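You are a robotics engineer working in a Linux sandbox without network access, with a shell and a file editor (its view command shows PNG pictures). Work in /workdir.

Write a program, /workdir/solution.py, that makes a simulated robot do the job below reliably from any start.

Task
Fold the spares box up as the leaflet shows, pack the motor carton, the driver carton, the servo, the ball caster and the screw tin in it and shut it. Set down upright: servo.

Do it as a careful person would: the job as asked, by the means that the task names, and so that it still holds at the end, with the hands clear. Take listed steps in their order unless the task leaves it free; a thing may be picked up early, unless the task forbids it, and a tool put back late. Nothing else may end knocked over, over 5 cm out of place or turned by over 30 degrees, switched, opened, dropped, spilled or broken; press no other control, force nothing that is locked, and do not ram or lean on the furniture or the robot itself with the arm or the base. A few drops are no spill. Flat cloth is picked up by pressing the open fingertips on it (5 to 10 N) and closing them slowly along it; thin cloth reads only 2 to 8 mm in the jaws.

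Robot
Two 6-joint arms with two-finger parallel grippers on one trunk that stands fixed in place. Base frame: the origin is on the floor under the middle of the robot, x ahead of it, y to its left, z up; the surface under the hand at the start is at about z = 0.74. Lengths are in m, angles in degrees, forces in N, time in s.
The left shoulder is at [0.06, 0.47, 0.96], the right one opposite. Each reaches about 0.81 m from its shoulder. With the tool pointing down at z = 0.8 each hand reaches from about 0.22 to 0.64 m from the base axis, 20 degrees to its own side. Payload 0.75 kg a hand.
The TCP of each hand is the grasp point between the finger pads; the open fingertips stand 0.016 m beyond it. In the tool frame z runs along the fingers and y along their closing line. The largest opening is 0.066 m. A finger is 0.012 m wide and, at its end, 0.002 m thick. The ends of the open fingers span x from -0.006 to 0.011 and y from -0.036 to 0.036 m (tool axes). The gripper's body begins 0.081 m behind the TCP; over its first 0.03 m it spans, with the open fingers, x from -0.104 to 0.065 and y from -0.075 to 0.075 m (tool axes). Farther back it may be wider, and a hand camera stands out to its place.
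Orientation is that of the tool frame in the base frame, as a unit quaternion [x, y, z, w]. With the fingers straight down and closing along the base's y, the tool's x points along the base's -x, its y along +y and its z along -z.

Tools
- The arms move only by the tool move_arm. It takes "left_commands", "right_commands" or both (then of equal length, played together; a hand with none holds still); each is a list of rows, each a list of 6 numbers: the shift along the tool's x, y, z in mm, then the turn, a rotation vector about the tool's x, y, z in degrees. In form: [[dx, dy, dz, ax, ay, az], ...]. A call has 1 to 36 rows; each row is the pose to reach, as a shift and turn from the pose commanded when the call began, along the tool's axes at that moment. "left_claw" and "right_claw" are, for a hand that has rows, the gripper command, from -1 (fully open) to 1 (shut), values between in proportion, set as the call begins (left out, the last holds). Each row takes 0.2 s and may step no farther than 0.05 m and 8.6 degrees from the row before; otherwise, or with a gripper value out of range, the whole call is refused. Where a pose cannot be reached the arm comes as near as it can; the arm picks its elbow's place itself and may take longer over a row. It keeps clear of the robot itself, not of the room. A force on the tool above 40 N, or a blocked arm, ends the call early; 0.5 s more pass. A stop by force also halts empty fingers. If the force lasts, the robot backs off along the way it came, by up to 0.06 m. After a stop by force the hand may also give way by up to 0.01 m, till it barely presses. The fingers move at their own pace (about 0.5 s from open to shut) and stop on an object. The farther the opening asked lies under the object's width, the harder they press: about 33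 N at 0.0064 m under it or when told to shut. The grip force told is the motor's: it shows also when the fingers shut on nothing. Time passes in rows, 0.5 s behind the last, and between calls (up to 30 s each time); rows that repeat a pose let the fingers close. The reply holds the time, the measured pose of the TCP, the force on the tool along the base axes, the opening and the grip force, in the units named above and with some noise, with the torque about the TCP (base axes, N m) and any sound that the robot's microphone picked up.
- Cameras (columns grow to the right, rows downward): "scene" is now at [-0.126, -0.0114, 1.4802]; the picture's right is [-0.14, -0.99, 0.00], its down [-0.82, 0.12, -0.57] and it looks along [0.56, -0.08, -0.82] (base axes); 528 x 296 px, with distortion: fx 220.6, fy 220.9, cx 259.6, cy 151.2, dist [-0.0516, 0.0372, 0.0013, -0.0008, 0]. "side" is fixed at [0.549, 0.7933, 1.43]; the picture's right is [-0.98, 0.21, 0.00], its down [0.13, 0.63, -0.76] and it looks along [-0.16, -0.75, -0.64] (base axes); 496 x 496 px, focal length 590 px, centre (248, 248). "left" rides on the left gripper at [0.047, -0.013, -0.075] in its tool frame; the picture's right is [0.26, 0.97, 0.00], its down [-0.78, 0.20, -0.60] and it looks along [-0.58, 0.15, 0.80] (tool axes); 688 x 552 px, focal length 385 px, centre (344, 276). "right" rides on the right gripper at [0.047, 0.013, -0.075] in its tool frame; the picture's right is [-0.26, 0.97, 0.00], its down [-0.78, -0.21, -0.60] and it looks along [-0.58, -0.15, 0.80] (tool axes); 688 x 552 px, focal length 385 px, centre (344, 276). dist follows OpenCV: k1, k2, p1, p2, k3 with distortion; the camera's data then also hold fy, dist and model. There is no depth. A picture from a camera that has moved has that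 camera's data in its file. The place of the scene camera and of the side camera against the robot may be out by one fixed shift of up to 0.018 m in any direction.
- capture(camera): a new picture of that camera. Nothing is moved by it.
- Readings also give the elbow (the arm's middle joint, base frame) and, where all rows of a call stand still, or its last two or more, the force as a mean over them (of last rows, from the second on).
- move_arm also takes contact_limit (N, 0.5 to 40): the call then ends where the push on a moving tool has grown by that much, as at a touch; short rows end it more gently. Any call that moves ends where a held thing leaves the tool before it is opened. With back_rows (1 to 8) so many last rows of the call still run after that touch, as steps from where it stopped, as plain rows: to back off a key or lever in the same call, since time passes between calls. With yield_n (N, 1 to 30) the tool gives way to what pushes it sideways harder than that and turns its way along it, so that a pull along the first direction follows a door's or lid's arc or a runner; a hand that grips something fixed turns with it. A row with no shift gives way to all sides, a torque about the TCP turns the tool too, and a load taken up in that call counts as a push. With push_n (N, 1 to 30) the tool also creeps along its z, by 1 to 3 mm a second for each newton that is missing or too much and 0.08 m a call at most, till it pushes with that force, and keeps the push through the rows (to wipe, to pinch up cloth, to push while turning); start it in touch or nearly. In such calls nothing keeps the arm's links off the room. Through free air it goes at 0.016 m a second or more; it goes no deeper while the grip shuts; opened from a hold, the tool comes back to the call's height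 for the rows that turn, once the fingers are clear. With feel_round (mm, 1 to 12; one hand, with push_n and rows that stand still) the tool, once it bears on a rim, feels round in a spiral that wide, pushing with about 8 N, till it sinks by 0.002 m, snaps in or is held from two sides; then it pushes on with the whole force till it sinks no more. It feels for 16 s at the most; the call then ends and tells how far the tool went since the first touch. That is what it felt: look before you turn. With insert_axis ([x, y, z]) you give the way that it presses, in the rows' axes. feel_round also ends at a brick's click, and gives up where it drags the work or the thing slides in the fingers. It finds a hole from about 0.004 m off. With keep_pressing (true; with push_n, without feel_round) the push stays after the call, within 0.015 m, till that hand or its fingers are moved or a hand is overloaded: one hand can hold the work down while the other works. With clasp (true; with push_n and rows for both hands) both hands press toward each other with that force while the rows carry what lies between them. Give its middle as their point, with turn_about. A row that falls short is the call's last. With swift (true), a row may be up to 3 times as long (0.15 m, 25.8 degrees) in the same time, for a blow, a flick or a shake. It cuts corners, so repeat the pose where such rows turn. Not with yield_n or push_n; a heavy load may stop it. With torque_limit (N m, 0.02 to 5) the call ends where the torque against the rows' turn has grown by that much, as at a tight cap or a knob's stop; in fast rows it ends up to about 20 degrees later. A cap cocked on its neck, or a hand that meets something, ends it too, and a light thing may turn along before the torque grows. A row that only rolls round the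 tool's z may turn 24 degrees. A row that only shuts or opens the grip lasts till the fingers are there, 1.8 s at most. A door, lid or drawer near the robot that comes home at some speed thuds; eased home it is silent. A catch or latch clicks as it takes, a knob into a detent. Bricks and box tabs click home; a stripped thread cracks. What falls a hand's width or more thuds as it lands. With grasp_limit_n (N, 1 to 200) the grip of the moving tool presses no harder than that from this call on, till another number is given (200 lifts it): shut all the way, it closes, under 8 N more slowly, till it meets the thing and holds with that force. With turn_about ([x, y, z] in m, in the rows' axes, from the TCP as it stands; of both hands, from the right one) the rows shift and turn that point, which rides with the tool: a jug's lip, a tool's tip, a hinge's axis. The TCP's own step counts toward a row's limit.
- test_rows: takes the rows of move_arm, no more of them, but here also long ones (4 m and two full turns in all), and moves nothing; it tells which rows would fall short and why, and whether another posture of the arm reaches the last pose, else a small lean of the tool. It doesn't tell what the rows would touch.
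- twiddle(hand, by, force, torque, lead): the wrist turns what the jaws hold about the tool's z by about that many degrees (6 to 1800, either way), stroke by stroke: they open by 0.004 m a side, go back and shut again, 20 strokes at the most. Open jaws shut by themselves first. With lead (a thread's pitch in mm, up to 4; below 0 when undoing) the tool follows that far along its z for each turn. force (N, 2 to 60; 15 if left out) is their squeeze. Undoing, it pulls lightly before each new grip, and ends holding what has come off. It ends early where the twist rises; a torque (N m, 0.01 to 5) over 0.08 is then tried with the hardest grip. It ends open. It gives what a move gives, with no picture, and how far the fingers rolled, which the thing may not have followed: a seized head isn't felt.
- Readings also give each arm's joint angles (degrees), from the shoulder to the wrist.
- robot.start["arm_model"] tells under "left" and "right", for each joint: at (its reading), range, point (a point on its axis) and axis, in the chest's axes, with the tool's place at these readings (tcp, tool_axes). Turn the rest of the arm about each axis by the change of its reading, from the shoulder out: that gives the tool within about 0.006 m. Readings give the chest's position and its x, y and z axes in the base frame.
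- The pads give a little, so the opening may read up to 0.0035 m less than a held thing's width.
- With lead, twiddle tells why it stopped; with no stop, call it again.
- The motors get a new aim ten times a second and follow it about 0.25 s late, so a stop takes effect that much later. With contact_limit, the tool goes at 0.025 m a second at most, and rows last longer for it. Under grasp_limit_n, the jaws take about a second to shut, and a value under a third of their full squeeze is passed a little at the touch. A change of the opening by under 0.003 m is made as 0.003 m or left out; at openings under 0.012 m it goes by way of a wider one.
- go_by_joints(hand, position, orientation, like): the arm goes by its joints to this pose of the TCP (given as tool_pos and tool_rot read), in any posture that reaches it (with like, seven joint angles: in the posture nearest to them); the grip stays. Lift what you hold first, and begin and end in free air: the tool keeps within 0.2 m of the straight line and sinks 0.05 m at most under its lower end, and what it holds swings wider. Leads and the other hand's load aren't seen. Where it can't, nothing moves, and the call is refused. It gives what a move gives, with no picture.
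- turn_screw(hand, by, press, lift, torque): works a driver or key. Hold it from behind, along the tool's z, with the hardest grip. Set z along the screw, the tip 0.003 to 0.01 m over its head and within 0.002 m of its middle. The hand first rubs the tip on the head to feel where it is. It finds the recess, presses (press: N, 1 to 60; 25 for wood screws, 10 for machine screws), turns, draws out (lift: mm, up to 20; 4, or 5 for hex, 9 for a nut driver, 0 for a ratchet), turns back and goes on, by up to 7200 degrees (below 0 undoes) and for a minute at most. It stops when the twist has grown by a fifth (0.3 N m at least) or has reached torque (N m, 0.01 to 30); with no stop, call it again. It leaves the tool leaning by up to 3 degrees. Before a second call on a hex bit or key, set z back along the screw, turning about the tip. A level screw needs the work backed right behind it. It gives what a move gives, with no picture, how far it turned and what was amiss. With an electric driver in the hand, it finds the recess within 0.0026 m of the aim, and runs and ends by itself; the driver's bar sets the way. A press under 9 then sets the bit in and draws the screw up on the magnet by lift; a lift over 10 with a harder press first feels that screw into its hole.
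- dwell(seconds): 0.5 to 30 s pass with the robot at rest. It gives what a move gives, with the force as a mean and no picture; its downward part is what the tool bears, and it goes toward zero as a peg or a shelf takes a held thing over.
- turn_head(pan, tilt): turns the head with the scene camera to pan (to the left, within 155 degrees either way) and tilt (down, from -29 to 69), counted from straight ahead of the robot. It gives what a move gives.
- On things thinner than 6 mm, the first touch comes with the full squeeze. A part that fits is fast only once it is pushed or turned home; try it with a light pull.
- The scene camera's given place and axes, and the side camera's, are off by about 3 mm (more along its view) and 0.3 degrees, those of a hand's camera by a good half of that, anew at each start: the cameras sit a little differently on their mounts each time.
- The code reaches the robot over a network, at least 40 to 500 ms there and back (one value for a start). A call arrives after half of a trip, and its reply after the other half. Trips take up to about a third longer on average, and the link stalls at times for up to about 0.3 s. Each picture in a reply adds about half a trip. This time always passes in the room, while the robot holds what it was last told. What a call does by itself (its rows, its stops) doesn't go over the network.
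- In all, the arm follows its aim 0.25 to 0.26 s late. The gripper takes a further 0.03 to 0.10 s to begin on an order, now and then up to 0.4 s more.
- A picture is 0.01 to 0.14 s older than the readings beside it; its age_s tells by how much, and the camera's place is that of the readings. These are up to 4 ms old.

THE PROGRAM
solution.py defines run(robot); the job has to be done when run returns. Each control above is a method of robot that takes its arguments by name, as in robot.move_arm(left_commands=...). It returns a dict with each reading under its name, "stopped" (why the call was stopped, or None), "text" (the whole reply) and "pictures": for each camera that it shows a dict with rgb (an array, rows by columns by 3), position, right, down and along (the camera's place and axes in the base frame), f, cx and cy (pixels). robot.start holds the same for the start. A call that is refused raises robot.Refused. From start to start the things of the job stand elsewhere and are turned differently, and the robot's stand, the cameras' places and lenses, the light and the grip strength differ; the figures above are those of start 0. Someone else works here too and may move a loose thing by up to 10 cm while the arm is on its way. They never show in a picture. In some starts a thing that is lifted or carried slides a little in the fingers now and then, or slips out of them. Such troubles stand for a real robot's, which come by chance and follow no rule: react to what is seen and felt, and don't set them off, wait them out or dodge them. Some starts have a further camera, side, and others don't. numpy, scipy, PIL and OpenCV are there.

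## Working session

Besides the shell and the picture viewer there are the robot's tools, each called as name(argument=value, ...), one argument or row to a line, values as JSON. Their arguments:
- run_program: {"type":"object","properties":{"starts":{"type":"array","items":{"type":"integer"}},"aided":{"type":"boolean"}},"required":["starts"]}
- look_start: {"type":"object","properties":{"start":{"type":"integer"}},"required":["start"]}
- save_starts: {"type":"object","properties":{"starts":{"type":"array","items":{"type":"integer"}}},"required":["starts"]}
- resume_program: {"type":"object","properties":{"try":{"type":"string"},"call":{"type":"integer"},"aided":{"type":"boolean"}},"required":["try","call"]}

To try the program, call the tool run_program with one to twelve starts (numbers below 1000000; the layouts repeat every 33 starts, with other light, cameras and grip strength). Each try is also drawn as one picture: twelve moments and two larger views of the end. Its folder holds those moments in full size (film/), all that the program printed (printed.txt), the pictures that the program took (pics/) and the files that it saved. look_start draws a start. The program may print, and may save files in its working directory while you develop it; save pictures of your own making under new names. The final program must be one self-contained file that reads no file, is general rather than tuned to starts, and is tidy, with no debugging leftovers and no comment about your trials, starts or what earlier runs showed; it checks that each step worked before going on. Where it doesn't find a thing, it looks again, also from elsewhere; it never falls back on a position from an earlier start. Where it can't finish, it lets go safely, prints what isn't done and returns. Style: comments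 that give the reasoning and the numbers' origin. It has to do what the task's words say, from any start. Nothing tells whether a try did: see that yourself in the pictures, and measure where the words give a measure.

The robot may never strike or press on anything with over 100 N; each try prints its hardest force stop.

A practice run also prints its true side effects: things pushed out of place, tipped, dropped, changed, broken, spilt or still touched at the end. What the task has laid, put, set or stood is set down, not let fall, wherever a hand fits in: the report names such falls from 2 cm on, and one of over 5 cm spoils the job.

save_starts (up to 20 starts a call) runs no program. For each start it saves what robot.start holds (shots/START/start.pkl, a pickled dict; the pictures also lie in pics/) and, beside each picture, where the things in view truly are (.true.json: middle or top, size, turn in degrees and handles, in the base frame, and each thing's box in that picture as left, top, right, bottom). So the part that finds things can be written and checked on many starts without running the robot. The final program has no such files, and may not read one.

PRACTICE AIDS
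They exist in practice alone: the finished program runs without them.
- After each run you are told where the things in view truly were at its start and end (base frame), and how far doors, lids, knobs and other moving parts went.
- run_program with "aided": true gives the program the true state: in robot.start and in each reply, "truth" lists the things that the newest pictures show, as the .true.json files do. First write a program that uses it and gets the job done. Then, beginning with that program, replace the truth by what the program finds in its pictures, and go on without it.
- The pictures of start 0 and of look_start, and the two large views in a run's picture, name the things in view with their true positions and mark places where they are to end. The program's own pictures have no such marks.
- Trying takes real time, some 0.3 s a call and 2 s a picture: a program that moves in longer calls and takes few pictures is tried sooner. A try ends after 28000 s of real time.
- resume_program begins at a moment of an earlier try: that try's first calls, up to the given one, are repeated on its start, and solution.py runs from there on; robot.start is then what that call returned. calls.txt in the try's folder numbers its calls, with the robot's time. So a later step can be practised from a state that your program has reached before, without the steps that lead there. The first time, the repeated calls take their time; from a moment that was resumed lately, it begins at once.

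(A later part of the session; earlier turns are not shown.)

View /workdir/pics/t.png

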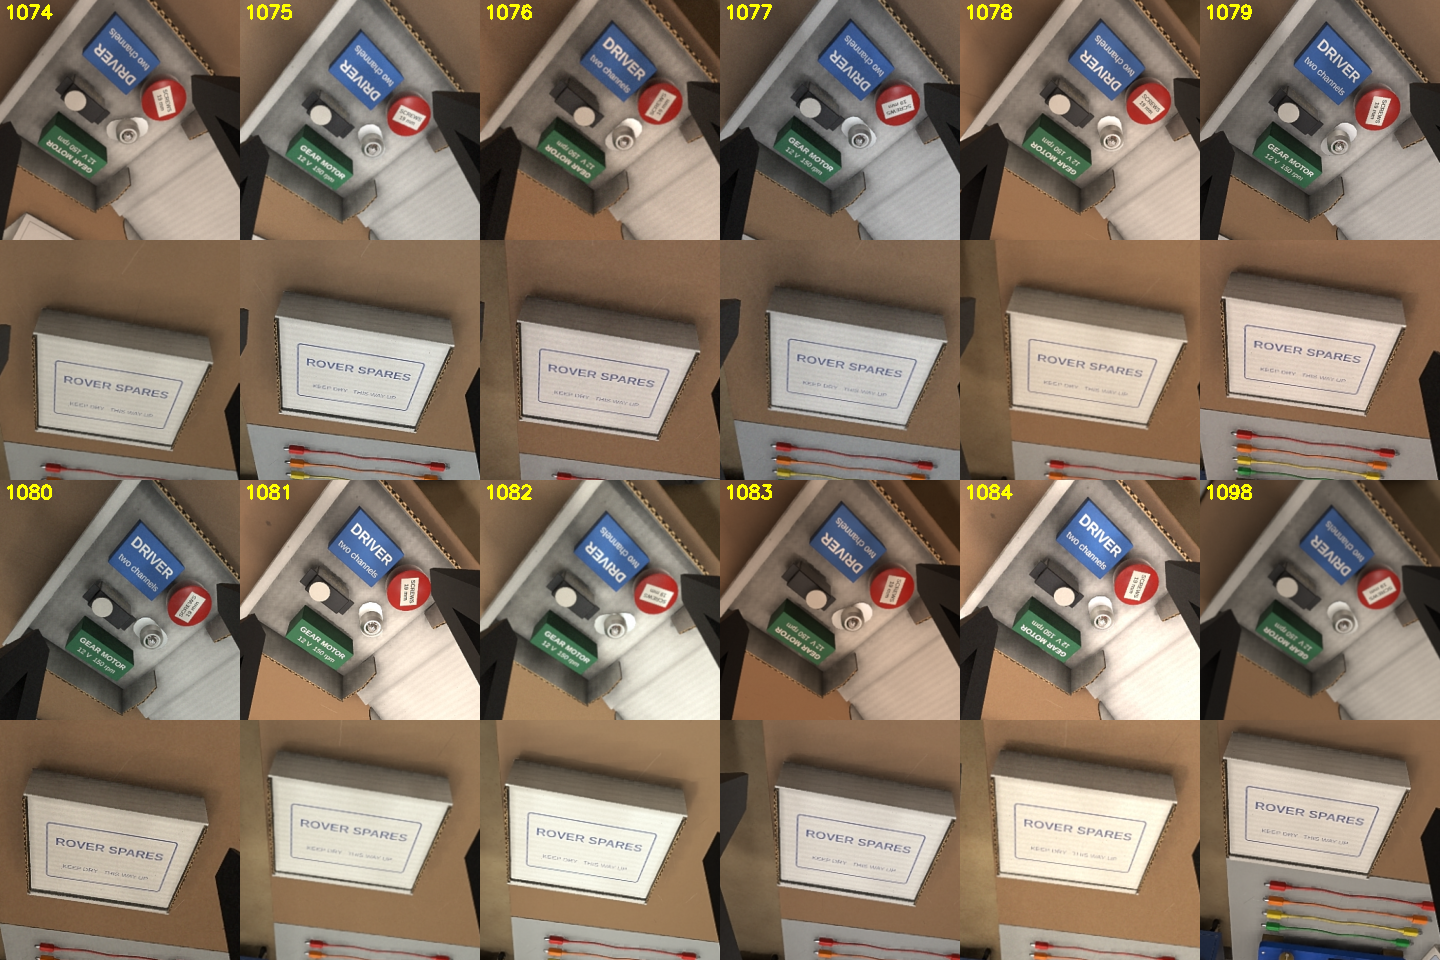

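```bash
cd /workdir; cmp solution.py v/solution_082.py && echo same; wc -l solution.py; python -m py_compile solution.py && echo ok
```

```text
same
2364 solution.py
ok
```

run_program(
  starts=[1085,1086,1087,1088,1089,1090,1091,1092,1093,1094,1095,1096],
  aided=false,
)

```text
start 1085: the program ran to its end; ended at 1789 s after 918 calls; force stops 0; side effects: none; picture: runs/085_start1085/film.png
truly, at the start (base frame, m): spares box middle [0.437, 0.299, 0.741], turned 24.0 degrees; motor carton middle [0.531, -0.027, 0.755], turned -164.0 degrees; spares box inside top [0.437, 0.301, 0.743], turned 24.0 degrees; driver carton middle [0.383, -0.127, 0.749], turned 79.0 degrees; servo middle [0.551, 0.057, 0.755], turned -178.0 degrees; ball caster middle [0.271, 0.001, 0.751], turned 55.0 degrees; screw tin middle [0.399, -0.011, 0.75], turned 163.0 degrees; red plug middle [0.331, -0.18, 0.746], turned -90.0 degrees; spares box left side middle [0.333, 0.252, 0.741], turned to 0.0 degrees (shut 90.0, open 0.0); spares box left front ear middle [0.375, 0.159, 0.741], turned to -0.0 degrees (shut 90.0, open 0.0); orange plug middle [0.331, -0.225, 0.746], turned -90.0 degrees; spares box front wall middle [0.478, 0.208, 0.741], turned to -0.0 degrees (shut 90.0, open 0.0); red lead middle [0.455, -0.182, 0.743]; spares box wall top middle [0.489, 0.185, 0.741], turned to -0.0 degrees (shut 90.0, open 0.0); spares box left back ear middle [0.293, 0.342, 0.741], turned to 0.0 degrees (shut 90.0, open 0.0); spares box inner wall middle [0.499, 0.162, 0.741], turned to 0.0 degrees (shut 90.0, open 0.0)
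truly, at the end (base frame, m): spares box middle [0.356, 0.0, 0.741], turned 0.0 degrees; motor carton middle [0.408, 0.011, 0.758], turned -90.0 degrees; spares box inside top [0.356, 0.002, 0.743], turned 0.0 degrees; driver carton middle [0.309, -0.018, 0.752], turned 89.0 degrees; servo middle [0.362, -0.018, 0.758], turned -89.0 degrees; ball caster middle [0.362, 0.044, 0.754], turned 33.0 degrees; screw tin middle [0.311, 0.039, 0.753], turned 170.0 degrees; green plug middle [0.331, -0.315, 0.746], turned -90.0 degrees; green lead middle [0.455, -0.317, 0.743]; yellow plug middle [0.331, -0.27, 0.746], turned -90.0 degrees; yellow lead middle [0.455, -0.272, 0.743]; orange plug middle [0.331, -0.225, 0.746], turned -90.0 degrees; orange lead middle [0.455, -0.227, 0.743]; green plug middle [0.579, -0.315, 0.746], turned -90.0 degrees; red plug middle [0.331, -0.18, 0.746], turned -90.0 degrees; yellow plug middle [0.579, -0.27, 0.746], turned -90.0 degrees
truly, parts that move: spares box left side turns from 90 (shut) to 0 (open) degrees: 0 at the start, 0 to 130.8 on the way, 88.6 at the end; spares box left front ear turns from 90 (shut) to 0 (open) degrees: -0 at the start, -2 to 141.6 on the way, 89.6 at the end; spares box front wall turns from 90 (shut) to 0 (open) degrees: -0 at the start, -1.3 to 91.4 on the way, 89.5 at the end; spares box wall top turns from 90 (shut) to 0 (open) degrees: -0 at the start, -0.1 to 93 on the way, 83.1 at the end; spares box left back ear turns from 90 (shut) to 0 (open) degrees: 0 at the start, 0 to 142.3 on the way, 89.8 at the end; spares box inner wall turns from 90 (shut) to 0 (open) degrees: 0 at the start, 0 to 108.9 on the way, 97.3 at the end; spares box lid turns from 90 (shut) to 0 (open) degrees: -0 at the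 start, -5.2 to 93.2 on the way, 93.2 at the end; spares box lid flap turns from 90 (shut) to 0 (open) degrees: 0 at the start, -14.4 to 104.8 on the way, 85 at the end
beginning the step anew: stopped in row 5 (right hand): the held thing left the tool; the commanded pose is now the measured one
beginning the step anew: the motor carton has been moved

start 1086: the program ran to its end; ended at 1598 s after 797 calls; force stops 0; side effects: none; picture: runs/085_start1086/film.png
truly, at the start (base frame, m): spares box middle [0.416, -0.039, 0.741], turned 6.0 degrees; motor carton middle [0.556, -0.265, 0.755], turned 115.0 degrees; spares box inside top [0.416, -0.037, 0.743], turned 6.0 degrees; driver carton middle [0.462, -0.276, 0.749], turned 13.0 degrees; servo middle [0.66, -0.171, 0.755], turned 114.0 degrees; ball caster middle [0.66, -0.259, 0.751], turned 177.0 degrees; screw tin middle [0.301, -0.25, 0.75], turned -87.0 degrees; spares box left back ear middle [0.293, 0.048, 0.741], turned to 0.0 degrees (shut 90.0, open 0.0); spares box left side middle [0.303, -0.05, 0.741], turned to 0.0 degrees (shut 90.0, open 0.0); spares box left lid wing middle [0.294, 0.146, 0.741], turned to 0.0 degrees (shut 90.0, open 0.0); orange lead middle [0.455, -0.427, 0.743]; yellow lead middle [0.455, -0.472, 0.743]; orange plug middle [0.331, -0.425, 0.746], turned -90.0 degrees; spares box back wall middle [0.407, 0.06, 0.741], turned to -0.0 degrees (shut 90.0, open 0.0); yellow plug middle [0.331, -0.47, 0.746], turned -90.0 degrees; red lead middle [0.455, -0.382, 0.743]
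truly, at the end (base frame, m): spares box middle [0.358, 0.001, 0.741], turned -1.0 degrees; motor carton middle [0.413, 0.006, 0.758], turned 87.0 degrees; spares box inside top [0.358, 0.002, 0.743], turned -1.0 degrees; driver carton middle [0.312, -0.019, 0.752], turned 90.0 degrees; servo middle [0.363, -0.019, 0.758], turned -91.0 degrees; ball caster middle [0.364, 0.039, 0.754], turned -148.0 degrees; screw tin middle [0.314, 0.039, 0.753], turned -88.0 degrees; green plug middle [0.331, -0.515, 0.746], turned -90.0 degrees; yellow plug middle [0.331, -0.47, 0.746], turned -90.0 degrees; orange plug middle [0.331, -0.425, 0.746], turned -90.0 degrees; red plug middle [0.331, -0.38, 0.746], turned -90.0 degrees; green lead middle [0.455, -0.517, 0.743]; yellow lead middle [0.455, -0.472, 0.743]; orange lead middle [0.455, -0.427, 0.743]; red lead middle [0.455, -0.382, 0.743]; orange t-shirt middle [0.533, 0.64, 0.77], its own corners (two of the hem, then the upper outer ends) [[0.456, 0.66, 0.742], [0.522, 0.611, 0.745], [0.521, 0.554, 0.741], [0.478, 0.729, 0.741]], the middle of its top edge [0.632, 0.615, 0.749], 18% lying open
truly, parts that move: spares box left back ear turns from 90 (shut) to 0 (open) degrees: 0 at the start, 0 to 142.6 on the way, 89.3 at the end; spares box left side turns from 90 (shut) to 0 (open) degrees: 0 at the start, -0.1 to 131 on the way, 88.7 at the end; spares box left lid wing turns from 90 (shut) to 0 (open) degrees: 0 at the start, -0.3 to 145.7 on the way, 87.5 at the end; spares box back wall turns from 90 (shut) to 0 (open) degrees: -0 at the start, -9.6 to 90.6 on the way, 87.3 at the end; spares box lid turns from 90 (shut) to 0 (open) degrees: 0 at the start, -0.5 to 92.7 on the way, 92.7 at the end; spares box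 right back ear turns from 90 (shut) to 0 (open) degrees: 0 at the start, 0 to 142 on the way, 89.5 at the end; spares box right lid wing turns from 90 (shut) to 0 (open) degrees: 0 at the start, 0 to 144.1 on the way, 87.5 at the end; spares box lid flap turns from 90 (shut) to 0 (open) degrees: 0 at the start, -15.3 to 105.5 on the way, 85.3 at the end

start 1087: the program ran to its end; ended at 1580 s after 851 calls; force stops 0; side effects: none; picture: runs/085_start1087/film.png
truly, at the start (base frame, m): spares box middle [0.383, 0.235, 0.741], turned 16.0 degrees; motor carton middle [0.547, -0.06, 0.755], turned 22.0 degrees; spares box inside top [0.383, 0.237, 0.743], turned 16.0 degrees; driver carton middle [0.403, -0.006, 0.749], turned -151.0 degrees; servo middle [0.293, -0.127, 0.755], turned 9.0 degrees; ball caster middle [0.275, -0.001, 0.751], turned 32.0 degrees; screw tin middle [0.381, -0.098, 0.75], turned -97.0 degrees; red plug middle [0.281, -0.18, 0.746], turned -90.0 degrees; red lead middle [0.405, -0.182, 0.743]; orange plug middle [0.281, -0.225, 0.746], turned -90.0 degrees; orange lead middle [0.405, -0.227, 0.743]; yellow plug middle [0.281, -0.27, 0.746], turned -90.0 degrees; yellow lead middle [0.405, -0.272, 0.743]; green plug middle [0.281, -0.315, 0.746], turned -90.0 degrees; red plug middle [0.529, -0.18, 0.746], turned -90.0 degrees; spares box left side middle [0.274, 0.203, 0.741], turned to 0.0 degrees (shut 90.0, open 0.0)
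truly, at the end (base frame, m): spares box middle [0.356, -0.003, 0.741], turned -1.0 degrees; motor carton middle [0.407, 0.005, 0.758], turned 90.0 degrees; spares box inside top [0.356, -0.001, 0.743], turned -1.0 degrees; driver carton middle [0.311, -0.021, 0.752], turned -91.0 degrees; servo middle [0.362, -0.019, 0.758], turned 88.0 degrees; ball caster middle [0.364, 0.042, 0.754], turned 31.0 degrees; screw tin middle [0.311, 0.037, 0.753], turned -110.0 degrees; green plug middle [0.281, -0.315, 0.746], turned -90.0 degrees; green lead middle [0.405, -0.317, 0.743]; yellow plug middle [0.281, -0.27, 0.746], turned -90.0 degrees; yellow lead middle [0.405, -0.272, 0.743]; green plug middle [0.529, -0.315, 0.746], turned -90.0 degrees; orange plug middle [0.281, -0.225, 0.746], turned -90.0 degrees; orange lead middle [0.405, -0.227, 0.743]; wiring chart middle [0.689, -0.525, 0.873], turned -90.0 degrees; yellow plug middle [0.529, -0.27, 0.746], turned -90.0 degrees
truly, parts that move: spares box left side turns from 90 (shut) to 0 (open) degrees: 0 at the start, -0.1 to 130 on the way, 89.2 at the end; spares box lid flap turns from 90 (shut) to 0 (open) degrees: 0 at the start, -14.2 to 103.5 on the way, 84.6 at the end; spares box lid turns from 90 (shut) to 0 (open) degrees: 0 at the start, -0.6 to 93.4 on the way, 93.4 at the end; spares box right lid wing turns from 90 (shut) to 0 (open) degrees: 0 at the start, 0 to 146.3 on the way, 87.5 at the end; spares box left lid wing turns from 90 (shut) to 0 (open) degrees: 0 at the start, -0.3 to 143.3 on the way, 87.5 at the end; spares box back wall turns from 90 (shut) to 0 (open) degrees: -0 at the start, -3.7 to 90.6 on the way, 87.3 at the end; spares box right back ear turns from 90 (shut) to 0 (open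) degrees: 0 at the start, 0 to 141.2 on the way, 89.3 at the end; spares box left back ear turns from 90 (shut) to 0 (open) degrees: 0 at the start, 0 to 142.1 on the way, 89.3 at the end

start 1088: the program ran to its end; ended at 1577 s after 793 calls; force stops 0; side effects: none; picture: runs/085_start1088/film.png
truly, at the start (base frame, m): spares box middle [0.447, 0.084, 0.741], turned -22.0 degrees; motor carton middle [0.628, -0.181, 0.755], turned 50.0 degrees; spares box inside top [0.448, 0.086, 0.743], turned -22.0 degrees; driver carton middle [0.606, -0.079, 0.749], turned -125.0 degrees; servo middle [0.356, -0.12, 0.755], turned 23.0 degrees; ball caster middle [0.466, -0.192, 0.751], turned 38.0 degrees; screw tin middle [0.373, -0.19, 0.75], turned -13.0 degrees; orange lead middle [0.505, -0.327, 0.743]; orange plug middle [0.381, -0.325, 0.746], turned -90.0 degrees; red lead middle [0.505, -0.282, 0.743]; yellow lead middle [0.505, -0.372, 0.743]; yellow plug middle [0.381, -0.37, 0.746], turned -90.0 degrees; red plug middle [0.381, -0.28, 0.746], turned -90.0 degrees; green lead middle [0.505, -0.417, 0.743]; green plug middle [0.381, -0.415, 0.746], turned -90.0 degrees; spares box left side middle [0.341, 0.126, 0.741], turned to 0.0 degrees (shut 90.0, open 0.0)
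truly, at the end (base frame, m): spares box middle [0.373, -0.001, 0.741], turned -2.0 degrees; motor carton middle [0.427, 0.004, 0.758], turned 89.0 degrees; spares box inside top [0.373, 0.0, 0.743], turned -2.0 degrees; driver carton middle [0.327, -0.023, 0.752], turned -92.0 degrees; servo middle [0.379, -0.022, 0.758], turned 89.0 degrees; ball caster middle [0.381, 0.037, 0.754], turned 51.0 degrees; screw tin middle [0.329, 0.037, 0.753], turned -15.0 degrees; green plug middle [0.381, -0.415, 0.746], turned -90.0 degrees; yellow plug middle [0.381, -0.37, 0.746], turned -90.0 degrees; orange plug middle [0.381, -0.325, 0.746], turned -90.0 degrees; green lead middle [0.505, -0.417, 0.743]; yellow lead middle [0.505, -0.372, 0.743]; red plug middle [0.381, -0.28, 0.746], turned -90.0 degrees; orange lead middle [0.505, -0.327, 0.743]; red lead middle [0.505, -0.282, 0.743]; green plug middle [0.629, -0.415, 0.746], turned -90.0 degrees
truly, parts that move: spares box left side turns from 90 (shut) to 0 (open) degrees: 0 at the start, -0.1 to 132.2 on the way, 88.7 at the end; spares box left lid wing turns from 90 (shut) to 0 (open) degrees: 0 at the start, -0.3 to 145.5 on the way, 87.4 at the end; spares box lid flap turns from 90 (shut) to 0 (open) degrees: 0 at the start, -15.3 to 103.3 on the way, 85.4 at the end; spares box left back ear turns from 90 (shut) to 0 (open) degrees: 0 at the start, 0 to 142.7 on the way, 89.4 at the end; spares box back wall turns from 90 (shut) to 0 (open) degrees: -0 at the start, -3.4 to 90.6 on the way, 87.2 at the end; spares box lid turns from 90 (shut) to 0 (open) degrees: 0 at the start, -0.6 to 92.6 on the way, 92.6 at the end; spares box left front ear turns from 90 (shut) to 0 (open) degrees: -0 at the start, -1.8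 to 140.4 on the way, 89.6 at the end; spares box right back ear turns from 90 (shut) to 0 (open) degrees: 0 at the start, -7.9 to 141.8 on the way, 89.4 at the end

start 1089: the program ran to its end; ended at 1728 s after 809 calls; force stops 0; side effects: none; picture: runs/085_start1089/film.png
truly, at the start (base frame, m): spares box middle [0.387, 0.093, 0.741], turned -21.0 degrees; motor carton middle [0.637, -0.116, 0.755], turned 4.0 degrees; spares box inside top [0.388, 0.095, 0.743], turned -21.0 degrees; driver carton middle [0.627, -0.183, 0.749], turned 158.0 degrees; servo middle [0.398, -0.131, 0.755], turned -71.0 degrees; ball caster middle [0.308, -0.104, 0.751], turned -174.0 degrees; screw tin middle [0.315, -0.173, 0.75], turned 165.0 degrees; red plug middle [0.331, -0.28, 0.746], turned -90.0 degrees; red lead middle [0.455, -0.282, 0.743]; orange plug middle [0.331, -0.325, 0.746], turned -90.0 degrees; spares box inner wall middle [0.334, -0.048, 0.741], turned to 0.0 degrees (shut 90.0, open 0.0); orange lead middle [0.455, -0.327, 0.743]; spares box wall top middle [0.343, -0.024, 0.741], turned to -0.0 degrees (shut 90.0, open 0.0); yellow plug middle [0.331, -0.37, 0.746], turned -90.0 degrees; spares box right front ear middle [0.458, -0.042, 0.741], turned to -0.0 degrees (shut 90.0, open 0.0); spares box front wall middle [0.352, 0.0, 0.741], turned to -0.0 degrees (shut 90.0, open 0.0)
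truly, at the end (base frame, m): spares box middle [0.36, -0.005, 0.741], turned -1.0 degrees; motor carton middle [0.412, 0.003, 0.758], turned 89.0 degrees; spares box inside top [0.36, -0.003, 0.743], turned -1.0 degrees; driver carton middle [0.313, -0.025, 0.752], turned -92.0 degrees; servo middle [0.366, -0.024, 0.758], turned -91.0 degrees; ball caster middle [0.369, 0.037, 0.754], turned -173.0 degrees; screw tin middle [0.314, 0.036, 0.753], turned 164.0 degrees; green plug middle [0.331, -0.415, 0.746], turned -90.0 degrees; yellow plug middle [0.331, -0.37, 0.746], turned -90.0 degrees; green lead middle [0.455, -0.417, 0.743]; orange plug middle [0.331, -0.325, 0.746], turned -90.0 degrees; yellow lead middle [0.455, -0.372, 0.743]; orange lead middle [0.455, -0.327, 0.743]; red plug middle [0.331, -0.28, 0.746], turned -90.0 degrees; red lead middle [0.455, -0.282, 0.743]; green plug middle [0.579, -0.415, 0.746], turned -90.0 degrees
truly, parts that move: spares box inner wall turns from 90 (shut) to 0 (open) degrees: 0 at the start, 0 to 109 on the way, 95.9 at the end; spares box wall top turns from 90 (shut) to 0 (open) degrees: -0 at the start, -0.2 to 96.7 on the way, 84.6 at the end; spares box right front ear turns from 90 (shut) to 0 (open) degrees: -0 at the start, -0.9 to 140.6 on the way, 89.6 at the end; spares box front wall turns from 90 (shut) to 0 (open) degrees: -0 at the start, -0.7 to 91.3 on the way, 89.4 at the end; spares box left lid wing turns from 90 (shut) to 0 (open) degrees: 0 at the start, -0.7 to 144.1 on the way, 87.4 at the end; spares box lid flap turns from 90 (shut) to 0 (open) degrees: 0 at the start, -15.4 to 107 on the way, 85.7 at the end; spares box left back ear turns from 90 (shut) to 0 (open) degrees: 0 at the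 start, 0 to 142.7 on the way, 89.4 at the end; spares box back wall turns from 90 (shut) to 0 (open) degrees: -0 at the start, -1.4 to 90.6 on the way, 87.5 at the end

start 1090: the program ran to its end; ended at 1643 s after 813 calls; force stops 0; side effects: none; picture: runs/085_start1090/film.png
truly, at the start (base frame, m): spares box middle [0.421, 0.02, 0.741], turned -11.0 degrees; motor carton middle [0.689, -0.227, 0.755], turned 96.0 degrees; spares box inside top [0.422, 0.022, 0.743], turned -11.0 degrees; driver carton middle [0.583, -0.258, 0.749], turned -175.0 degrees; servo middle [0.5, -0.241, 0.755], turned -101.0 degrees; ball caster middle [0.375, -0.223, 0.751], turned -18.0 degrees; screw tin middle [0.277, -0.206, 0.75], turned 168.0 degrees; spares box left side middle [0.309, 0.042, 0.741], turned to 0.0 degrees (shut 90.0, open 0.0); spares box left front ear middle [0.29, -0.058, 0.741], turned to -0.0 degrees (shut 90.0, open 0.0); spares box front wall middle [0.402, -0.077, 0.741], turned to -0.0 degrees (shut 90.0, open 0.0); spares box wall top middle [0.398, -0.103, 0.741], turned to -0.0 degrees (shut 90.0, open 0.0); spares box left back ear middle [0.329, 0.139, 0.741], turned to 0.0 degrees (shut 90.0, open 0.0); red lead middle [0.455, -0.382, 0.743]; spares box back wall middle [0.44, 0.118, 0.741], turned to -0.0 degrees (shut 90.0, open 0.0); spares box inner wall middle [0.393, -0.128, 0.741], turned to 0.0 degrees (shut 90.0, open 0.0); red plug middle [0.331, -0.38, 0.746], turned -90.0 degrees
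truly, at the end (base frame, m): spares box middle [0.359, -0.002, 0.741], turned -1.0 degrees; motor carton middle [0.412, 0.004, 0.758], turned 89.0 degrees; spares box inside top [0.359, 0.0, 0.743], turned -1.0 degrees; driver carton middle [0.314, -0.021, 0.752], turned -92.0 degrees; servo middle [0.365, -0.022, 0.758], turned -92.0 degrees; ball caster middle [0.366, 0.038, 0.754], turned 4.0 degrees; screw tin middle [0.314, 0.039, 0.753], turned 167.0 degrees; green plug middle [0.331, -0.515, 0.746], turned -90.0 degrees; yellow plug middle [0.331, -0.47, 0.746], turned -90.0 degrees; orange plug middle [0.331, -0.425, 0.746], turned -90.0 degrees; red plug middle [0.331, -0.38, 0.746], turned -90.0 degrees; green lead middle [0.455, -0.517, 0.743]; yellow lead middle [0.455, -0.472, 0.743]; orange lead middle [0.455, -0.427, 0.743]; red lead middle [0.455, -0.382, 0.743]; orange t-shirt middle [0.533, 0.64, 0.77], its own corners (two of the hem, then the upper outer ends) [[0.456, 0.66, 0.742], [0.522, 0.611, 0.745], [0.521, 0.554, 0.741], [0.478, 0.729, 0.741]], the middle of its top edge [0.632, 0.615, 0.749], 18% lying open
truly, parts that move: spares box left side turns from 90 (shut) to 0 (open) degrees: 0 at the start, -0.1 to 130.1 on the way, 88.8 at the end; spares box left front ear turns from 90 (shut) to 0 (open) degrees: -0 at the start, -1.2 to 140.3 on the way, 89.6 at the end; spares box front wall turns from 90 (shut) to 0 (open) degrees: -0 at the start, -2.6 to 91.3 on the way, 89.4 at the end; spares box wall top turns from 90 (shut) to 0 (open) degrees: -0 at the start, -0.2 to 97.4 on the way, 86.3 at the end; spares box left back ear turns from 90 (shut) to 0 (open) degrees: 0 at the start, 0 to 142.8 on the way, 89.5 at the end; spares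 box back wall turns from 90 (shut) to 0 (open) degrees: -0 at the start, -2.7 to 90.6 on the way, 87.2 at the end; spares box inner wall turns from 90 (shut) to 0 (open) degrees: 0 at the start, 0 to 109.2 on the way, 93.4 at the end; spares box lid turns from 90 (shut) to 0 (open) degrees: 0 at the start, -0.5 to 93 on the way, 93 at the end
beginning the step anew: the ball caster has been moved

start 1091: the program ran to its end; ended at 1754 s after 884 calls; force stops 0; side effects: none; picture: runs/085_start1091/film.png
truly, at the start (base frame, m): spares box middle [0.472, 0.051, 0.741], turned 7.0 degrees; motor carton middle [0.592, -0.204, 0.755], turned 101.0 degrees; spares box inside top [0.471, 0.053, 0.743], turned 7.0 degrees; driver carton middle [0.698, -0.168, 0.749], turned -162.0 degrees; servo middle [0.515, -0.178, 0.755], turned -170.0 degrees; ball caster middle [0.365, -0.178, 0.751], turned -113.0 degrees; screw tin middle [0.309, -0.072, 0.75], turned -150.0 degrees; yellow lead middle [0.455, -0.372, 0.743]; orange lead middle [0.455, -0.327, 0.743]; green lead middle [0.455, -0.417, 0.743]; red lead middle [0.455, -0.282, 0.743]; yellow plug middle [0.579, -0.37, 0.746], turned -90.0 degrees; orange plug middle [0.579, -0.325, 0.746], turned -90.0 degrees; green plug middle [0.579, -0.415, 0.746], turned -90.0 degrees; yellow plug middle [0.331, -0.37, 0.746], turned -90.0 degrees; orange plug middle [0.331, -0.325, 0.746], turned -90.0 degrees
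truly, at the end (base frame, m): spares box middle [0.36, -0.001, 0.741], turned -1.0 degrees; motor carton middle [0.412, 0.003, 0.758], turned 88.0 degrees; spares box inside top [0.36, 0.001, 0.743], turned -1.0 degrees; driver carton middle [0.315, -0.024, 0.752], turned -91.0 degrees; servo middle [0.368, -0.022, 0.758], turned -91.0 degrees; ball caster middle [0.369, 0.039, 0.754], turned -130.0 degrees; screw tin middle [0.317, 0.037, 0.753], turned -145.0 degrees; green plug middle [0.331, -0.415, 0.746], turned -90.0 degrees; yellow plug middle [0.331, -0.37, 0.746], turned -90.0 degrees; green lead middle [0.455, -0.417, 0.743]; orange plug middle [0.331, -0.325, 0.746], turned -90.0 degrees; yellow lead middle [0.455, -0.372, 0.743]; orange lead middle [0.455, -0.327, 0.743]; red plug middle [0.331, -0.28, 0.746], turned -90.0 degrees; red lead middle [0.455, -0.282, 0.743]; green plug middle [0.579, -0.415, 0.746], turned -90.0 degrees
truly, parts that move: spares box lid flap turns from 90 (shut) to 0 (open) degrees: 0 at the start, -14 to 109.6 on the way, 86.4 at the end; spares box back wall turns from 90 (shut) to 0 (open) degrees: -0 at the start, -7.7 to 90.6 on the way, 87.7 at the end; spares box lid turns from 90 (shut) to 0 (open) degrees: 0 at the start, -3.6 to 92.9 on the way, 92.9 at the end; spares box left back ear turns from 90 (shut) to 0 (open) degrees: 0 at the start, 0 to 142.5 on the way, 89.7 at the end; spares box left lid wing turns from 90 (shut) to 0 (open) degrees: 0 at the start, -0.6 to 143.7 on the way, 86.3 at the end; spares box right back ear turns from 90 (shut) to 0 (open) degrees: 0 at the start, 0 to 141.9 on the way, 89.7 at the end; spares box right lid wing turns from 90 (shut) to 0 (open) degrees: 0 at the start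, 0 to 146.2 on the way, 87.5 at the end; spares box left side turns from 90 (shut) to 0 (open) degrees: 0 at the start, -0.2 to 130.4 on the way, 88.6 at the end

start 1092: the program ran to its end; ended at 1401 s after 771 calls; force stops 0; side effects: none; picture: runs/085_start1092/film.png
truly, at the start (base frame, m): spares box middle [0.398, 0.08, 0.741], turned 22.0 degrees; motor carton middle [0.649, -0.155, 0.755], turned 26.0 degrees; spares box inside top [0.397, 0.082, 0.743], turned 22.0 degrees; driver carton middle [0.488, -0.167, 0.749], turned 162.0 degrees; servo middle [0.308, -0.098, 0.755], turned -99.0 degrees; ball caster middle [0.373, -0.154, 0.751], turned -132.0 degrees; screw tin middle [0.305, -0.167, 0.75], turned -6.0 degrees; spares box left side middle [0.292, 0.037, 0.741], turned to 0.0 degrees (shut 90.0, open 0.0); spares box left back ear middle [0.255, 0.128, 0.741], turned to 0.0 degrees (shut 90.0, open 0.0); red plug middle [0.331, -0.28, 0.746], turned -90.0 degrees; spares box left front ear middle [0.331, -0.057, 0.741], turned to -0.0 degrees (shut 90.0, open 0.0); orange plug middle [0.331, -0.325, 0.746], turned -90.0 degrees; red lead middle [0.455, -0.282, 0.743]; spares box back wall middle [0.36, 0.172, 0.741], turned to -0.0 degrees (shut 90.0, open 0.0); spares box front wall middle [0.436, -0.012, 0.741], turned to -0.0 degrees (shut 90.0, open 0.0); orange lead middle [0.455, -0.327, 0.743]
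truly, at the end (base frame, m): spares box middle [0.358, -0.003, 0.741], turned -1.0 degrees; motor carton middle [0.409, 0.003, 0.758], turned 91.0 degrees; spares box inside top [0.358, -0.002, 0.743], turned -1.0 degrees; driver carton middle [0.308, -0.022, 0.752], turned -92.0 degrees; servo middle [0.362, -0.02, 0.758], turned -91.0 degrees; ball caster middle [0.363, 0.039, 0.754], turned -129.0 degrees; screw tin middle [0.312, 0.036, 0.753], turned -8.0 degrees; green plug middle [0.331, -0.415, 0.746], turned -90.0 degrees; yellow plug middle [0.331, -0.37, 0.746], turned -90.0 degrees; green lead middle [0.455, -0.417, 0.743]; orange plug middle [0.331, -0.325, 0.746], turned -90.0 degrees; yellow lead middle [0.455, -0.372, 0.743]; orange lead middle [0.455, -0.327, 0.743]; red plug middle [0.331, -0.28, 0.746], turned -90.0 degrees; red lead middle [0.455, -0.282, 0.743]; green plug middle [0.579, -0.415, 0.746], turned -90.0 degrees
truly, parts that move: spares box left side turns from 90 (shut) to 0 (open) degrees: 0 at the start, -0.1 to 130.5 on the way, 88.8 at the end; spares box left back ear turns from 90 (shut) to 0 (open) degrees: 0 at the start, 0 to 142.6 on the way, 89.4 at the end; spares box left front ear turns from 90 (shut) to 0 (open) degrees: -0 at the start, -1.2 to 141 on the way, 89.6 at the end; spares box back wall turns from 90 (shut) to 0 (open) degrees: -0 at the start, -1.4 to 90.6 on the way, 87.2 at the end; spares box front wall turns from 90 (shut) to 0 (open) degrees: -0 at the start, -1 to 90.8 on the way, 89.4 at the end; spares box lid flap turns from 90 (shut) to 0 (open) degrees: -0 at the start, -14.5 to 104.7 on the way, 84.8 at the end; spares box right lid wing turns from 90 (shut) to 0 (open) degrees: 0 at the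 start, 0 to 143 on the way, 87.5 at the end; spares box inner wall turns from 90 (shut) to 0 (open) degrees: -0 at the start, -0 to 108.2 on the way, 94.3 at the end

start 1093: the program ran to its end; ended at 1389 s after 791 calls; force stops 0; side effects: none; picture: runs/085_start1093/film.png
truly, at the start (base frame, m): spares box middle [0.455, 0.121, 0.741], turned -3.0 degrees; motor carton middle [0.686, -0.187, 0.755], turned -177.0 degrees; spares box inside top [0.455, 0.123, 0.743], turned -3.0 degrees; driver carton middle [0.459, -0.131, 0.749], turned -146.0 degrees; servo middle [0.539, -0.195, 0.755], turned 156.0 degrees; ball caster middle [0.307, -0.09, 0.751], turned -121.0 degrees; screw tin middle [0.303, -0.192, 0.75], turned 107.0 degrees; red plug middle [0.331, -0.28, 0.746], turned -90.0 degrees; red lead middle [0.455, -0.282, 0.743]; orange plug middle [0.331, -0.325, 0.746], turned -90.0 degrees; orange lead middle [0.455, -0.327, 0.743]; spares box inner wall middle [0.446, -0.029, 0.741], turned to 0.0 degrees (shut 90.0, open 0.0); spares box wall top middle [0.447, -0.004, 0.741], turned to -0.0 degrees (shut 90.0, open 0.0); yellow plug middle [0.331, -0.37, 0.746], turned -90.0 degrees; yellow lead middle [0.455, -0.372, 0.743]; spares box left front ear middle [0.335, 0.026, 0.741], turned to -0.0 degrees (shut 90.0, open 0.0)
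truly, at the end (base frame, m): spares box middle [0.357, -0.004, 0.741], turned -1.0 degrees; motor carton middle [0.409, 0.001, 0.758], turned -91.0 degrees; spares box inside top [0.357, -0.002, 0.743], turned -1.0 degrees; driver carton middle [0.307, -0.024, 0.752], turned -91.0 degrees; servo middle [0.361, -0.025, 0.758], turned -92.0 degrees; ball caster middle [0.363, 0.035, 0.754], turned -130.0 degrees; screw tin middle [0.311, 0.034, 0.753], turned 106.0 degrees; green plug middle [0.331, -0.415, 0.746], turned -90.0 degrees; yellow plug middle [0.331, -0.37, 0.746], turned -90.0 degrees; green lead middle [0.455, -0.417, 0.743]; orange plug middle [0.331, -0.325, 0.746], turned -90.0 degrees; yellow lead middle [0.455, -0.372, 0.743]; orange lead middle [0.455, -0.327, 0.743]; red plug middle [0.331, -0.28, 0.746], turned -90.0 degrees; red lead middle [0.455, -0.282, 0.743]; green plug middle [0.579, -0.415, 0.746], turned -90.0 degrees
truly, parts that move: spares box inner wall turns from 90 (shut) to 0 (open) degrees: 0 at the start, 0 to 110.3 on the way, 95.6 at the end; spares box wall top turns from 90 (shut) to 0 (open) degrees: -0 at the start, -0.1 to 97.6 on the way, 84.9 at the end; spares box left front ear turns from 90 (shut) to 0 (open) degrees: -0 at the start, -1 to 141.1 on the way, 89.6 at the end; spares box lid flap turns from 90 (shut) to 0 (open) degrees: 0 at the start, -14.3 to 105.1 on the way, 84.7 at the end; spares box left lid wing turns from 90 (shut) to 0 (open) degrees: 0 at the start, -0.1 to 144 on the way, 87.5 at the end; spares box back wall turns from 90 (shut) to 0 (open) degrees: -0 at the start, -1.4 to 90.6 on the way, 87.2 at the end; spares box left back ear turns from 90 (shut) to 0 (open) degrees: 0 at the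 start, 0 to 142.3 on the way, 89.6 at the end; spares box lid turns from 90 (shut) to 0 (open) degrees: 0 at the start, -6.5 to 93.3 on the way, 93.3 at the end

start 1094: the program ran to its end; ended at 1635 s after 832 calls; force stops 0; side effects: none; picture: runs/085_start1094/film.png
truly, at the start (base frame, m): spares box middle [0.438, 0.201, 0.741], turned -5.0 degrees; motor carton middle [0.546, -0.03, 0.755], turned -141.0 degrees; spares box inside top [0.438, 0.203, 0.743], turned -5.0 degrees; driver carton middle [0.542, -0.123, 0.749], turned 169.0 degrees; servo middle [0.29, -0.106, 0.755], turned -46.0 degrees; ball caster middle [0.398, -0.022, 0.751], turned 10.0 degrees; screw tin middle [0.466, -0.104, 0.75], turned 69.0 degrees; red plug middle [0.331, -0.23, 0.746], turned -90.0 degrees; orange plug middle [0.331, -0.275, 0.746], turned -90.0 degrees; red lead middle [0.455, -0.232, 0.743]; spares box left front ear middle [0.316, 0.109, 0.741], turned to -0.0 degrees (shut 90.0, open 0.0); spares box left side middle [0.324, 0.211, 0.741], turned to 0.0 degrees (shut 90.0, open 0.0); spares box inner wall middle [0.425, 0.051, 0.741], turned to 0.0 degrees (shut 90.0, open 0.0); yellow plug middle [0.331, -0.32, 0.746], turned -90.0 degrees; orange lead middle [0.455, -0.277, 0.743]; spares box front wall middle [0.429, 0.102, 0.741], turned to -0.0 degrees (shut 90.0, open 0.0)
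truly, at the end (base frame, m): spares box middle [0.357, -0.005, 0.741], turned -2.0 degrees; motor carton middle [0.407, 0.003, 0.758], turned -91.0 degrees; spares box inside top [0.357, -0.003, 0.743], turned -2.0 degrees; driver carton middle [0.308, -0.023, 0.752], turned -92.0 degrees; servo middle [0.361, -0.024, 0.758], turned 87.0 degrees; ball caster middle [0.364, 0.035, 0.754], turned 7.0 degrees; screw tin middle [0.311, 0.037, 0.753], turned 81.0 degrees; green plug middle [0.331, -0.365, 0.746], turned -90.0 degrees; yellow plug middle [0.331, -0.32, 0.746], turned -90.0 degrees; green lead middle [0.455, -0.367, 0.743]; yellow lead middle [0.455, -0.322, 0.743]; orange plug middle [0.331, -0.275, 0.746], turned -90.0 degrees; orange lead middle [0.455, -0.277, 0.743]; red plug middle [0.331, -0.23, 0.746], turned -90.0 degrees; green plug middle [0.579, -0.365, 0.746], turned -90.0 degrees; red lead middle [0.455, -0.232, 0.743]
truly, parts that move: spares box left front ear turns from 90 (shut) to 0 (open) degrees: -0 at the start, -1.7 to 141.6 on the way, 89.6 at the end; spares box left side turns from 90 (shut) to 0 (open) degrees: 0 at the start, -0.3 to 130.1 on the way, 88.7 at the end; spares box inner wall turns from 90 (shut) to 0 (open) degrees: 0 at the start, 0 to 108.9 on the way, 97.6 at the end; spares box front wall turns from 90 (shut) to 0 (open) degrees: -0 at the start, -1.1 to 90.9 on the way, 89.5 at the end; spares box left lid wing turns from 90 (shut) to 0 (open) degrees: 0 at the start, 0 to 145 on the way, 87.5 at the end; spares box lid flap turns from 90 (shut) to 0 (open) degrees: 0 at the start, -15.1 to 104.7 on the way, 84.8 at the end; spares box lid turns from 90 (shut) to 0 (open) degrees: 0 at the start, -2.7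 to 93.2 on the way, 93.2 at the end; spares box left back ear turns from 90 (shut) to 0 (open) degrees: 0 at the start, 0 to 142.5 on the way, 89.6 at the end

start 1095: the program ran to its end; ended at 1465 s after 794 calls; force stops 0; side effects: none; picture: runs/085_start1095/film.png
truly, at the start (base frame, m): spares box middle [0.413, 0.134, 0.741], turned 13.0 degrees; motor carton middle [0.441, -0.143, 0.755], turned 36.0 degrees; spares box inside top [0.413, 0.135, 0.743], turned 13.0 degrees; driver carton middle [0.605, -0.154, 0.749], turned -109.0 degrees; servo middle [0.315, -0.12, 0.755], turned 102.0 degrees; ball caster middle [0.696, -0.169, 0.751], turned -106.0 degrees; screw tin middle [0.296, -0.199, 0.75], turned 86.0 degrees; spares box left side middle [0.302, 0.108, 0.741], turned to 0.0 degrees (shut 90.0, open 0.0); spares box left back ear middle [0.28, 0.204, 0.741], turned to 0.0 degrees (shut 90.0, open 0.0); spares box left front ear middle [0.325, 0.009, 0.741], turned to -0.0 degrees (shut 90.0, open 0.0); spares box back wall middle [0.391, 0.23, 0.741], turned to -0.0 degrees (shut 90.0, open 0.0); spares box front wall middle [0.435, 0.037, 0.741], turned to -0.0 degrees (shut 90.0, open 0.0); spares box wall top middle [0.441, 0.012, 0.741], turned to -0.0 degrees (shut 90.0, open 0.0); spares box inner wall middle [0.447, -0.013, 0.741], turned to 0.0 degrees (shut 90.0, open 0.0); spares box left lid wing middle [0.268, 0.302, 0.741], turned to 0.0 degrees (shut 90.0, open 0.0); spares box right side middle [0.524, 0.159, 0.741], turned to 0.0 degrees (shut 90.0, open 0.0)
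truly, at the end (base frame, m): spares box middle [0.36, -0.001, 0.741], turned -1.0 degrees; motor carton middle [0.413, 0.004, 0.758], turned 89.0 degrees; spares box inside top [0.36, 0.0, 0.743], turned -1.0 degrees; driver carton middle [0.315, -0.02, 0.752], turned -91.0 degrees; servo middle [0.368, -0.021, 0.758], turned 89.0 degrees; ball caster middle [0.369, 0.039, 0.754], turned -41.0 degrees; screw tin middle [0.315, 0.038, 0.753], turned 85.0 degrees; green plug middle [0.331, -0.415, 0.746], turned -90.0 degrees; yellow plug middle [0.331, -0.37, 0.746], turned -90.0 degrees; green lead middle [0.455, -0.417, 0.743]; orange plug middle [0.331, -0.325, 0.746], turned -90.0 degrees; yellow lead middle [0.455, -0.372, 0.743]; orange lead middle [0.455, -0.327, 0.743]; red plug middle [0.331, -0.28, 0.746], turned -90.0 degrees; red lead middle [0.455, -0.282, 0.743]; green plug middle [0.579, -0.415, 0.746], turned -90.0 degrees
truly, parts that move: spares box left side turns from 90 (shut) to 0 (open) degrees: 0 at the start, -0.1 to 130.4 on the way, 88.7 at the end; spares box left back ear turns from 90 (shut) to 0 (open) degrees: 0 at the start, 0 to 142 on the way, 89.5 at the end; spares box left front ear turns from 90 (shut) to 0 (open) degrees: -0 at the start, -1.4 to 139.9 on the way, 89.6 at the end; spares box back wall turns from 90 (shut) to 0 (open) degrees: -0 at the start, -2.5 to 90.6 on the way, 87.2 at the end; spares box front wall turns from 90 (shut) to 0 (open) degrees: -0 at the start, -2.7 to 91.4 on the way, 89.4 at the end; spares box wall top turns from 90 (shut) to 0 (open) degrees: -0 at the start, -0.1 to 97.1 on the way, 86.7 at the end; spares box inner wall turns from 90 (shut) to 0 (open) degrees: 0 at the start, 0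 to 109.7 on the way, 93.8 at the end; spares box left lid wing turns from 90 (shut) to 0 (open) degrees: 0 at the start, -0.3 to 141.6 on the way, 87.5 at the end

start 1096: the program ran to its end; ended at 1407 s after 797 calls; force stops 0; side effects: none; picture: runs/085_start1096/film.png
truly, at the start (base frame, m): spares box middle [0.404, 0.131, 0.741], turned -7.0 degrees; motor carton middle [0.582, -0.123, 0.755], turned -108.0 degrees; spares box inside top [0.404, 0.133, 0.743], turned -7.0 degrees; driver carton middle [0.51, -0.134, 0.749], turned 0.0 degrees; servo middle [0.43, -0.105, 0.755], turned -163.0 degrees; ball caster middle [0.282, -0.039, 0.751], turned -5.0 degrees; screw tin middle [0.331, -0.101, 0.75], turned -19.0 degrees; spares box back wall middle [0.415, 0.23, 0.741], turned to -0.0 degrees (shut 90.0, open 0.0); spares box left side middle [0.29, 0.145, 0.741], turned to 0.0 degrees (shut 90.0, open 0.0); spares box left back ear middle [0.302, 0.243, 0.741], turned to 0.0 degrees (shut 90.0, open 0.0); spares box lid middle [0.426, 0.323, 0.741], turned to 0.0 degrees (shut 90.0, open 0.0); spares box front wall middle [0.392, 0.033, 0.741], turned to -0.0 degrees (shut 90.0, open 0.0); spares box right side middle [0.517, 0.118, 0.741], turned to 0.0 degrees (shut 90.0, open 0.0); spares box right back ear middle [0.528, 0.216, 0.741], turned to 0.0 degrees (shut 90.0, open 0.0); spares box left lid wing middle [0.323, 0.338, 0.741], turned to 0.0 degrees (shut 90.0, open 0.0); spares box left front ear middle [0.279, 0.044, 0.741], turned to -0.0 degrees (shut 90.0, open 0.0)
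truly, at the end (base frame, m): spares box middle [0.357, 0.0, 0.741], turned -1.0 degrees; motor carton middle [0.41, 0.006, 0.758], turned -91.0 degrees; spares box inside top [0.357, 0.002, 0.743], turned -1.0 degrees; driver carton middle [0.31, -0.019, 0.752], turned 90.0 degrees; servo middle [0.363, -0.021, 0.758], turned -89.0 degrees; ball caster middle [0.363, 0.04, 0.754], turned -27.0 degrees; screw tin middle [0.311, 0.039, 0.753], turned -6.0 degrees; green plug middle [0.331, -0.365, 0.746], turned -90.0 degrees; yellow plug middle [0.331, -0.32, 0.746], turned -90.0 degrees; green lead middle [0.455, -0.367, 0.743]; yellow lead middle [0.455, -0.322, 0.743]; orange plug middle [0.331, -0.275, 0.746], turned -90.0 degrees; orange lead middle [0.455, -0.277, 0.743]; red plug middle [0.331, -0.23, 0.746], turned -90.0 degrees; green plug middle [0.579, -0.365, 0.746], turned -90.0 degrees; red lead middle [0.455, -0.232, 0.743]
truly, parts that move: spares box back wall turns from 90 (shut) to 0 (open) degrees: -0 at the start, -2.2 to 90.6 on the way, 87.6 at the end; spares box left side turns from 90 (shut) to 0 (open) degrees: 0 at the start, -0.1 to 130.1 on the way, 88.7 at the end; spares box left back ear turns from 90 (shut) to 0 (open) degrees: 0 at the start, 0 to 142.7 on the way, 90 at the end; spares box lid turns from 90 (shut) to 0 (open) degrees: 0 at the start, -0.6 to 92.8 on the way, 92.8 at the end; spares box front wall turns from 90 (shut) to 0 (open) degrees: -0 at the start, -1.5 to 90.8 on the way, 89.5 at the end; spares box right side turns from 90 (shut) to 0 (open) degrees: 0 at the start, -0.1 to 131 on the way, 89.2 at the end; spares box right back ear turns from 90 (shut) to 0 (open) degrees: 0 at the start, 0 to 141.8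 on the way, 90 at the end; spares box left lid wing turns from 90 (shut) to 0 (open) degrees: 0 at the start, -0.1 to 142.8 on the way, 87.5 at the end
```

```bash
cd /workdir/v; cat t_last.py; python t_last.py 085; ls -la pics/t.png; for d in ../runs/085_*; do echo $d; cat $d/printed.txt; done
```

```text
"""t_last.py NNN : for each start of an unaided run, the last in-box picture and the last scene/left pictures"""
import sys,glob,json,cv2,numpy as np,os
tiles=[]
for d in sorted(glob.glob('/workdir/runs/%s_*'%sys.argv[1])):
    if len(sys.argv)>2 and d.split('start')[-1] not in sys.argv[2:]: continue
    def load(f):
        j=json.load(open(f[:-4]+'.json')) if os.path.exists(f[:-4]+'.json') else None
        return cv2.imread(f),j
    def crop(f,P,w):
        im,j=load(f);Q=np.array([j['right'],j['down'],j['along']])@(np.array(P)-j['position'])
        x,y=(Q[:2]/Q[2]*j['f']+(j['cx'],j['cy'])).astype(int);r=int(w*j['f']/Q[2]);x=np.clip(x,0,im.shape[1]);y=np.clip(y,0,im.shape[0])
        return cv2.resize(np.pad(im,((r,r),(r,r),(0,0)))[y:y+2*r,x:x+2*r],(240,240),interpolation=cv2.INTER_AREA)
    key=lambda f:int(os.path.basename(f).split('_')[0])
    R=sorted(glob.glob(d+'/pics/*_right.png'),key=key);L=sorted(glob.glob(d+'/pics/*_left.png'),key=key)
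    def sees(f):
        j=load(f)[1]
        if not j: return False
        Q=np.array([j['right'],j['down'],j['along']])@(np.array([.36,0.01,.75])-j['position']);return Q[2]>0.2 and np.all(abs(Q[:2]/Q[2]-(0,-.15))<.3)
    r=next(f for f in R[::-1] if sees(f));l=next(f for f in L[::-1] if os.path.exists(f[:-4]+'.json'))
    t=np.vstack([crop(r,(.36,0.01,.76),.12),crop(l,(.36,0.01,.77),.14)]);cv2.putText(t,d.split('start')[-1],(4,18),0,.6,(0,255,255),2);tiles.append(t)
while len(tiles)%6: tiles.append(tiles[0]*0)
cv2.imwrite('/workdir/pics/t.png',np.vstack([np.hstack(tiles[i:i+6]) for i in range(0,len(tiles),6)]))
../runs/085_start1085
beginning the step anew: stopped in row 5 (right hand): the held thing left the tool; the commanded pose is now the measured one
beginning the step anew: the motor carton has been moved
../runs/085_start1086
../runs/085_start1087
../runs/085_start1088
../runs/085_start1089
../runs/085_start1090
beginning the step anew: the ball caster has been moved
../runs/085_start1091
../runs/085_start1092
../runs/085_start1093
../runs/085_start1094
../runs/085_start1095
../runs/085_start1096ls: cannot access 'pics/t.png': No such file or directory
```

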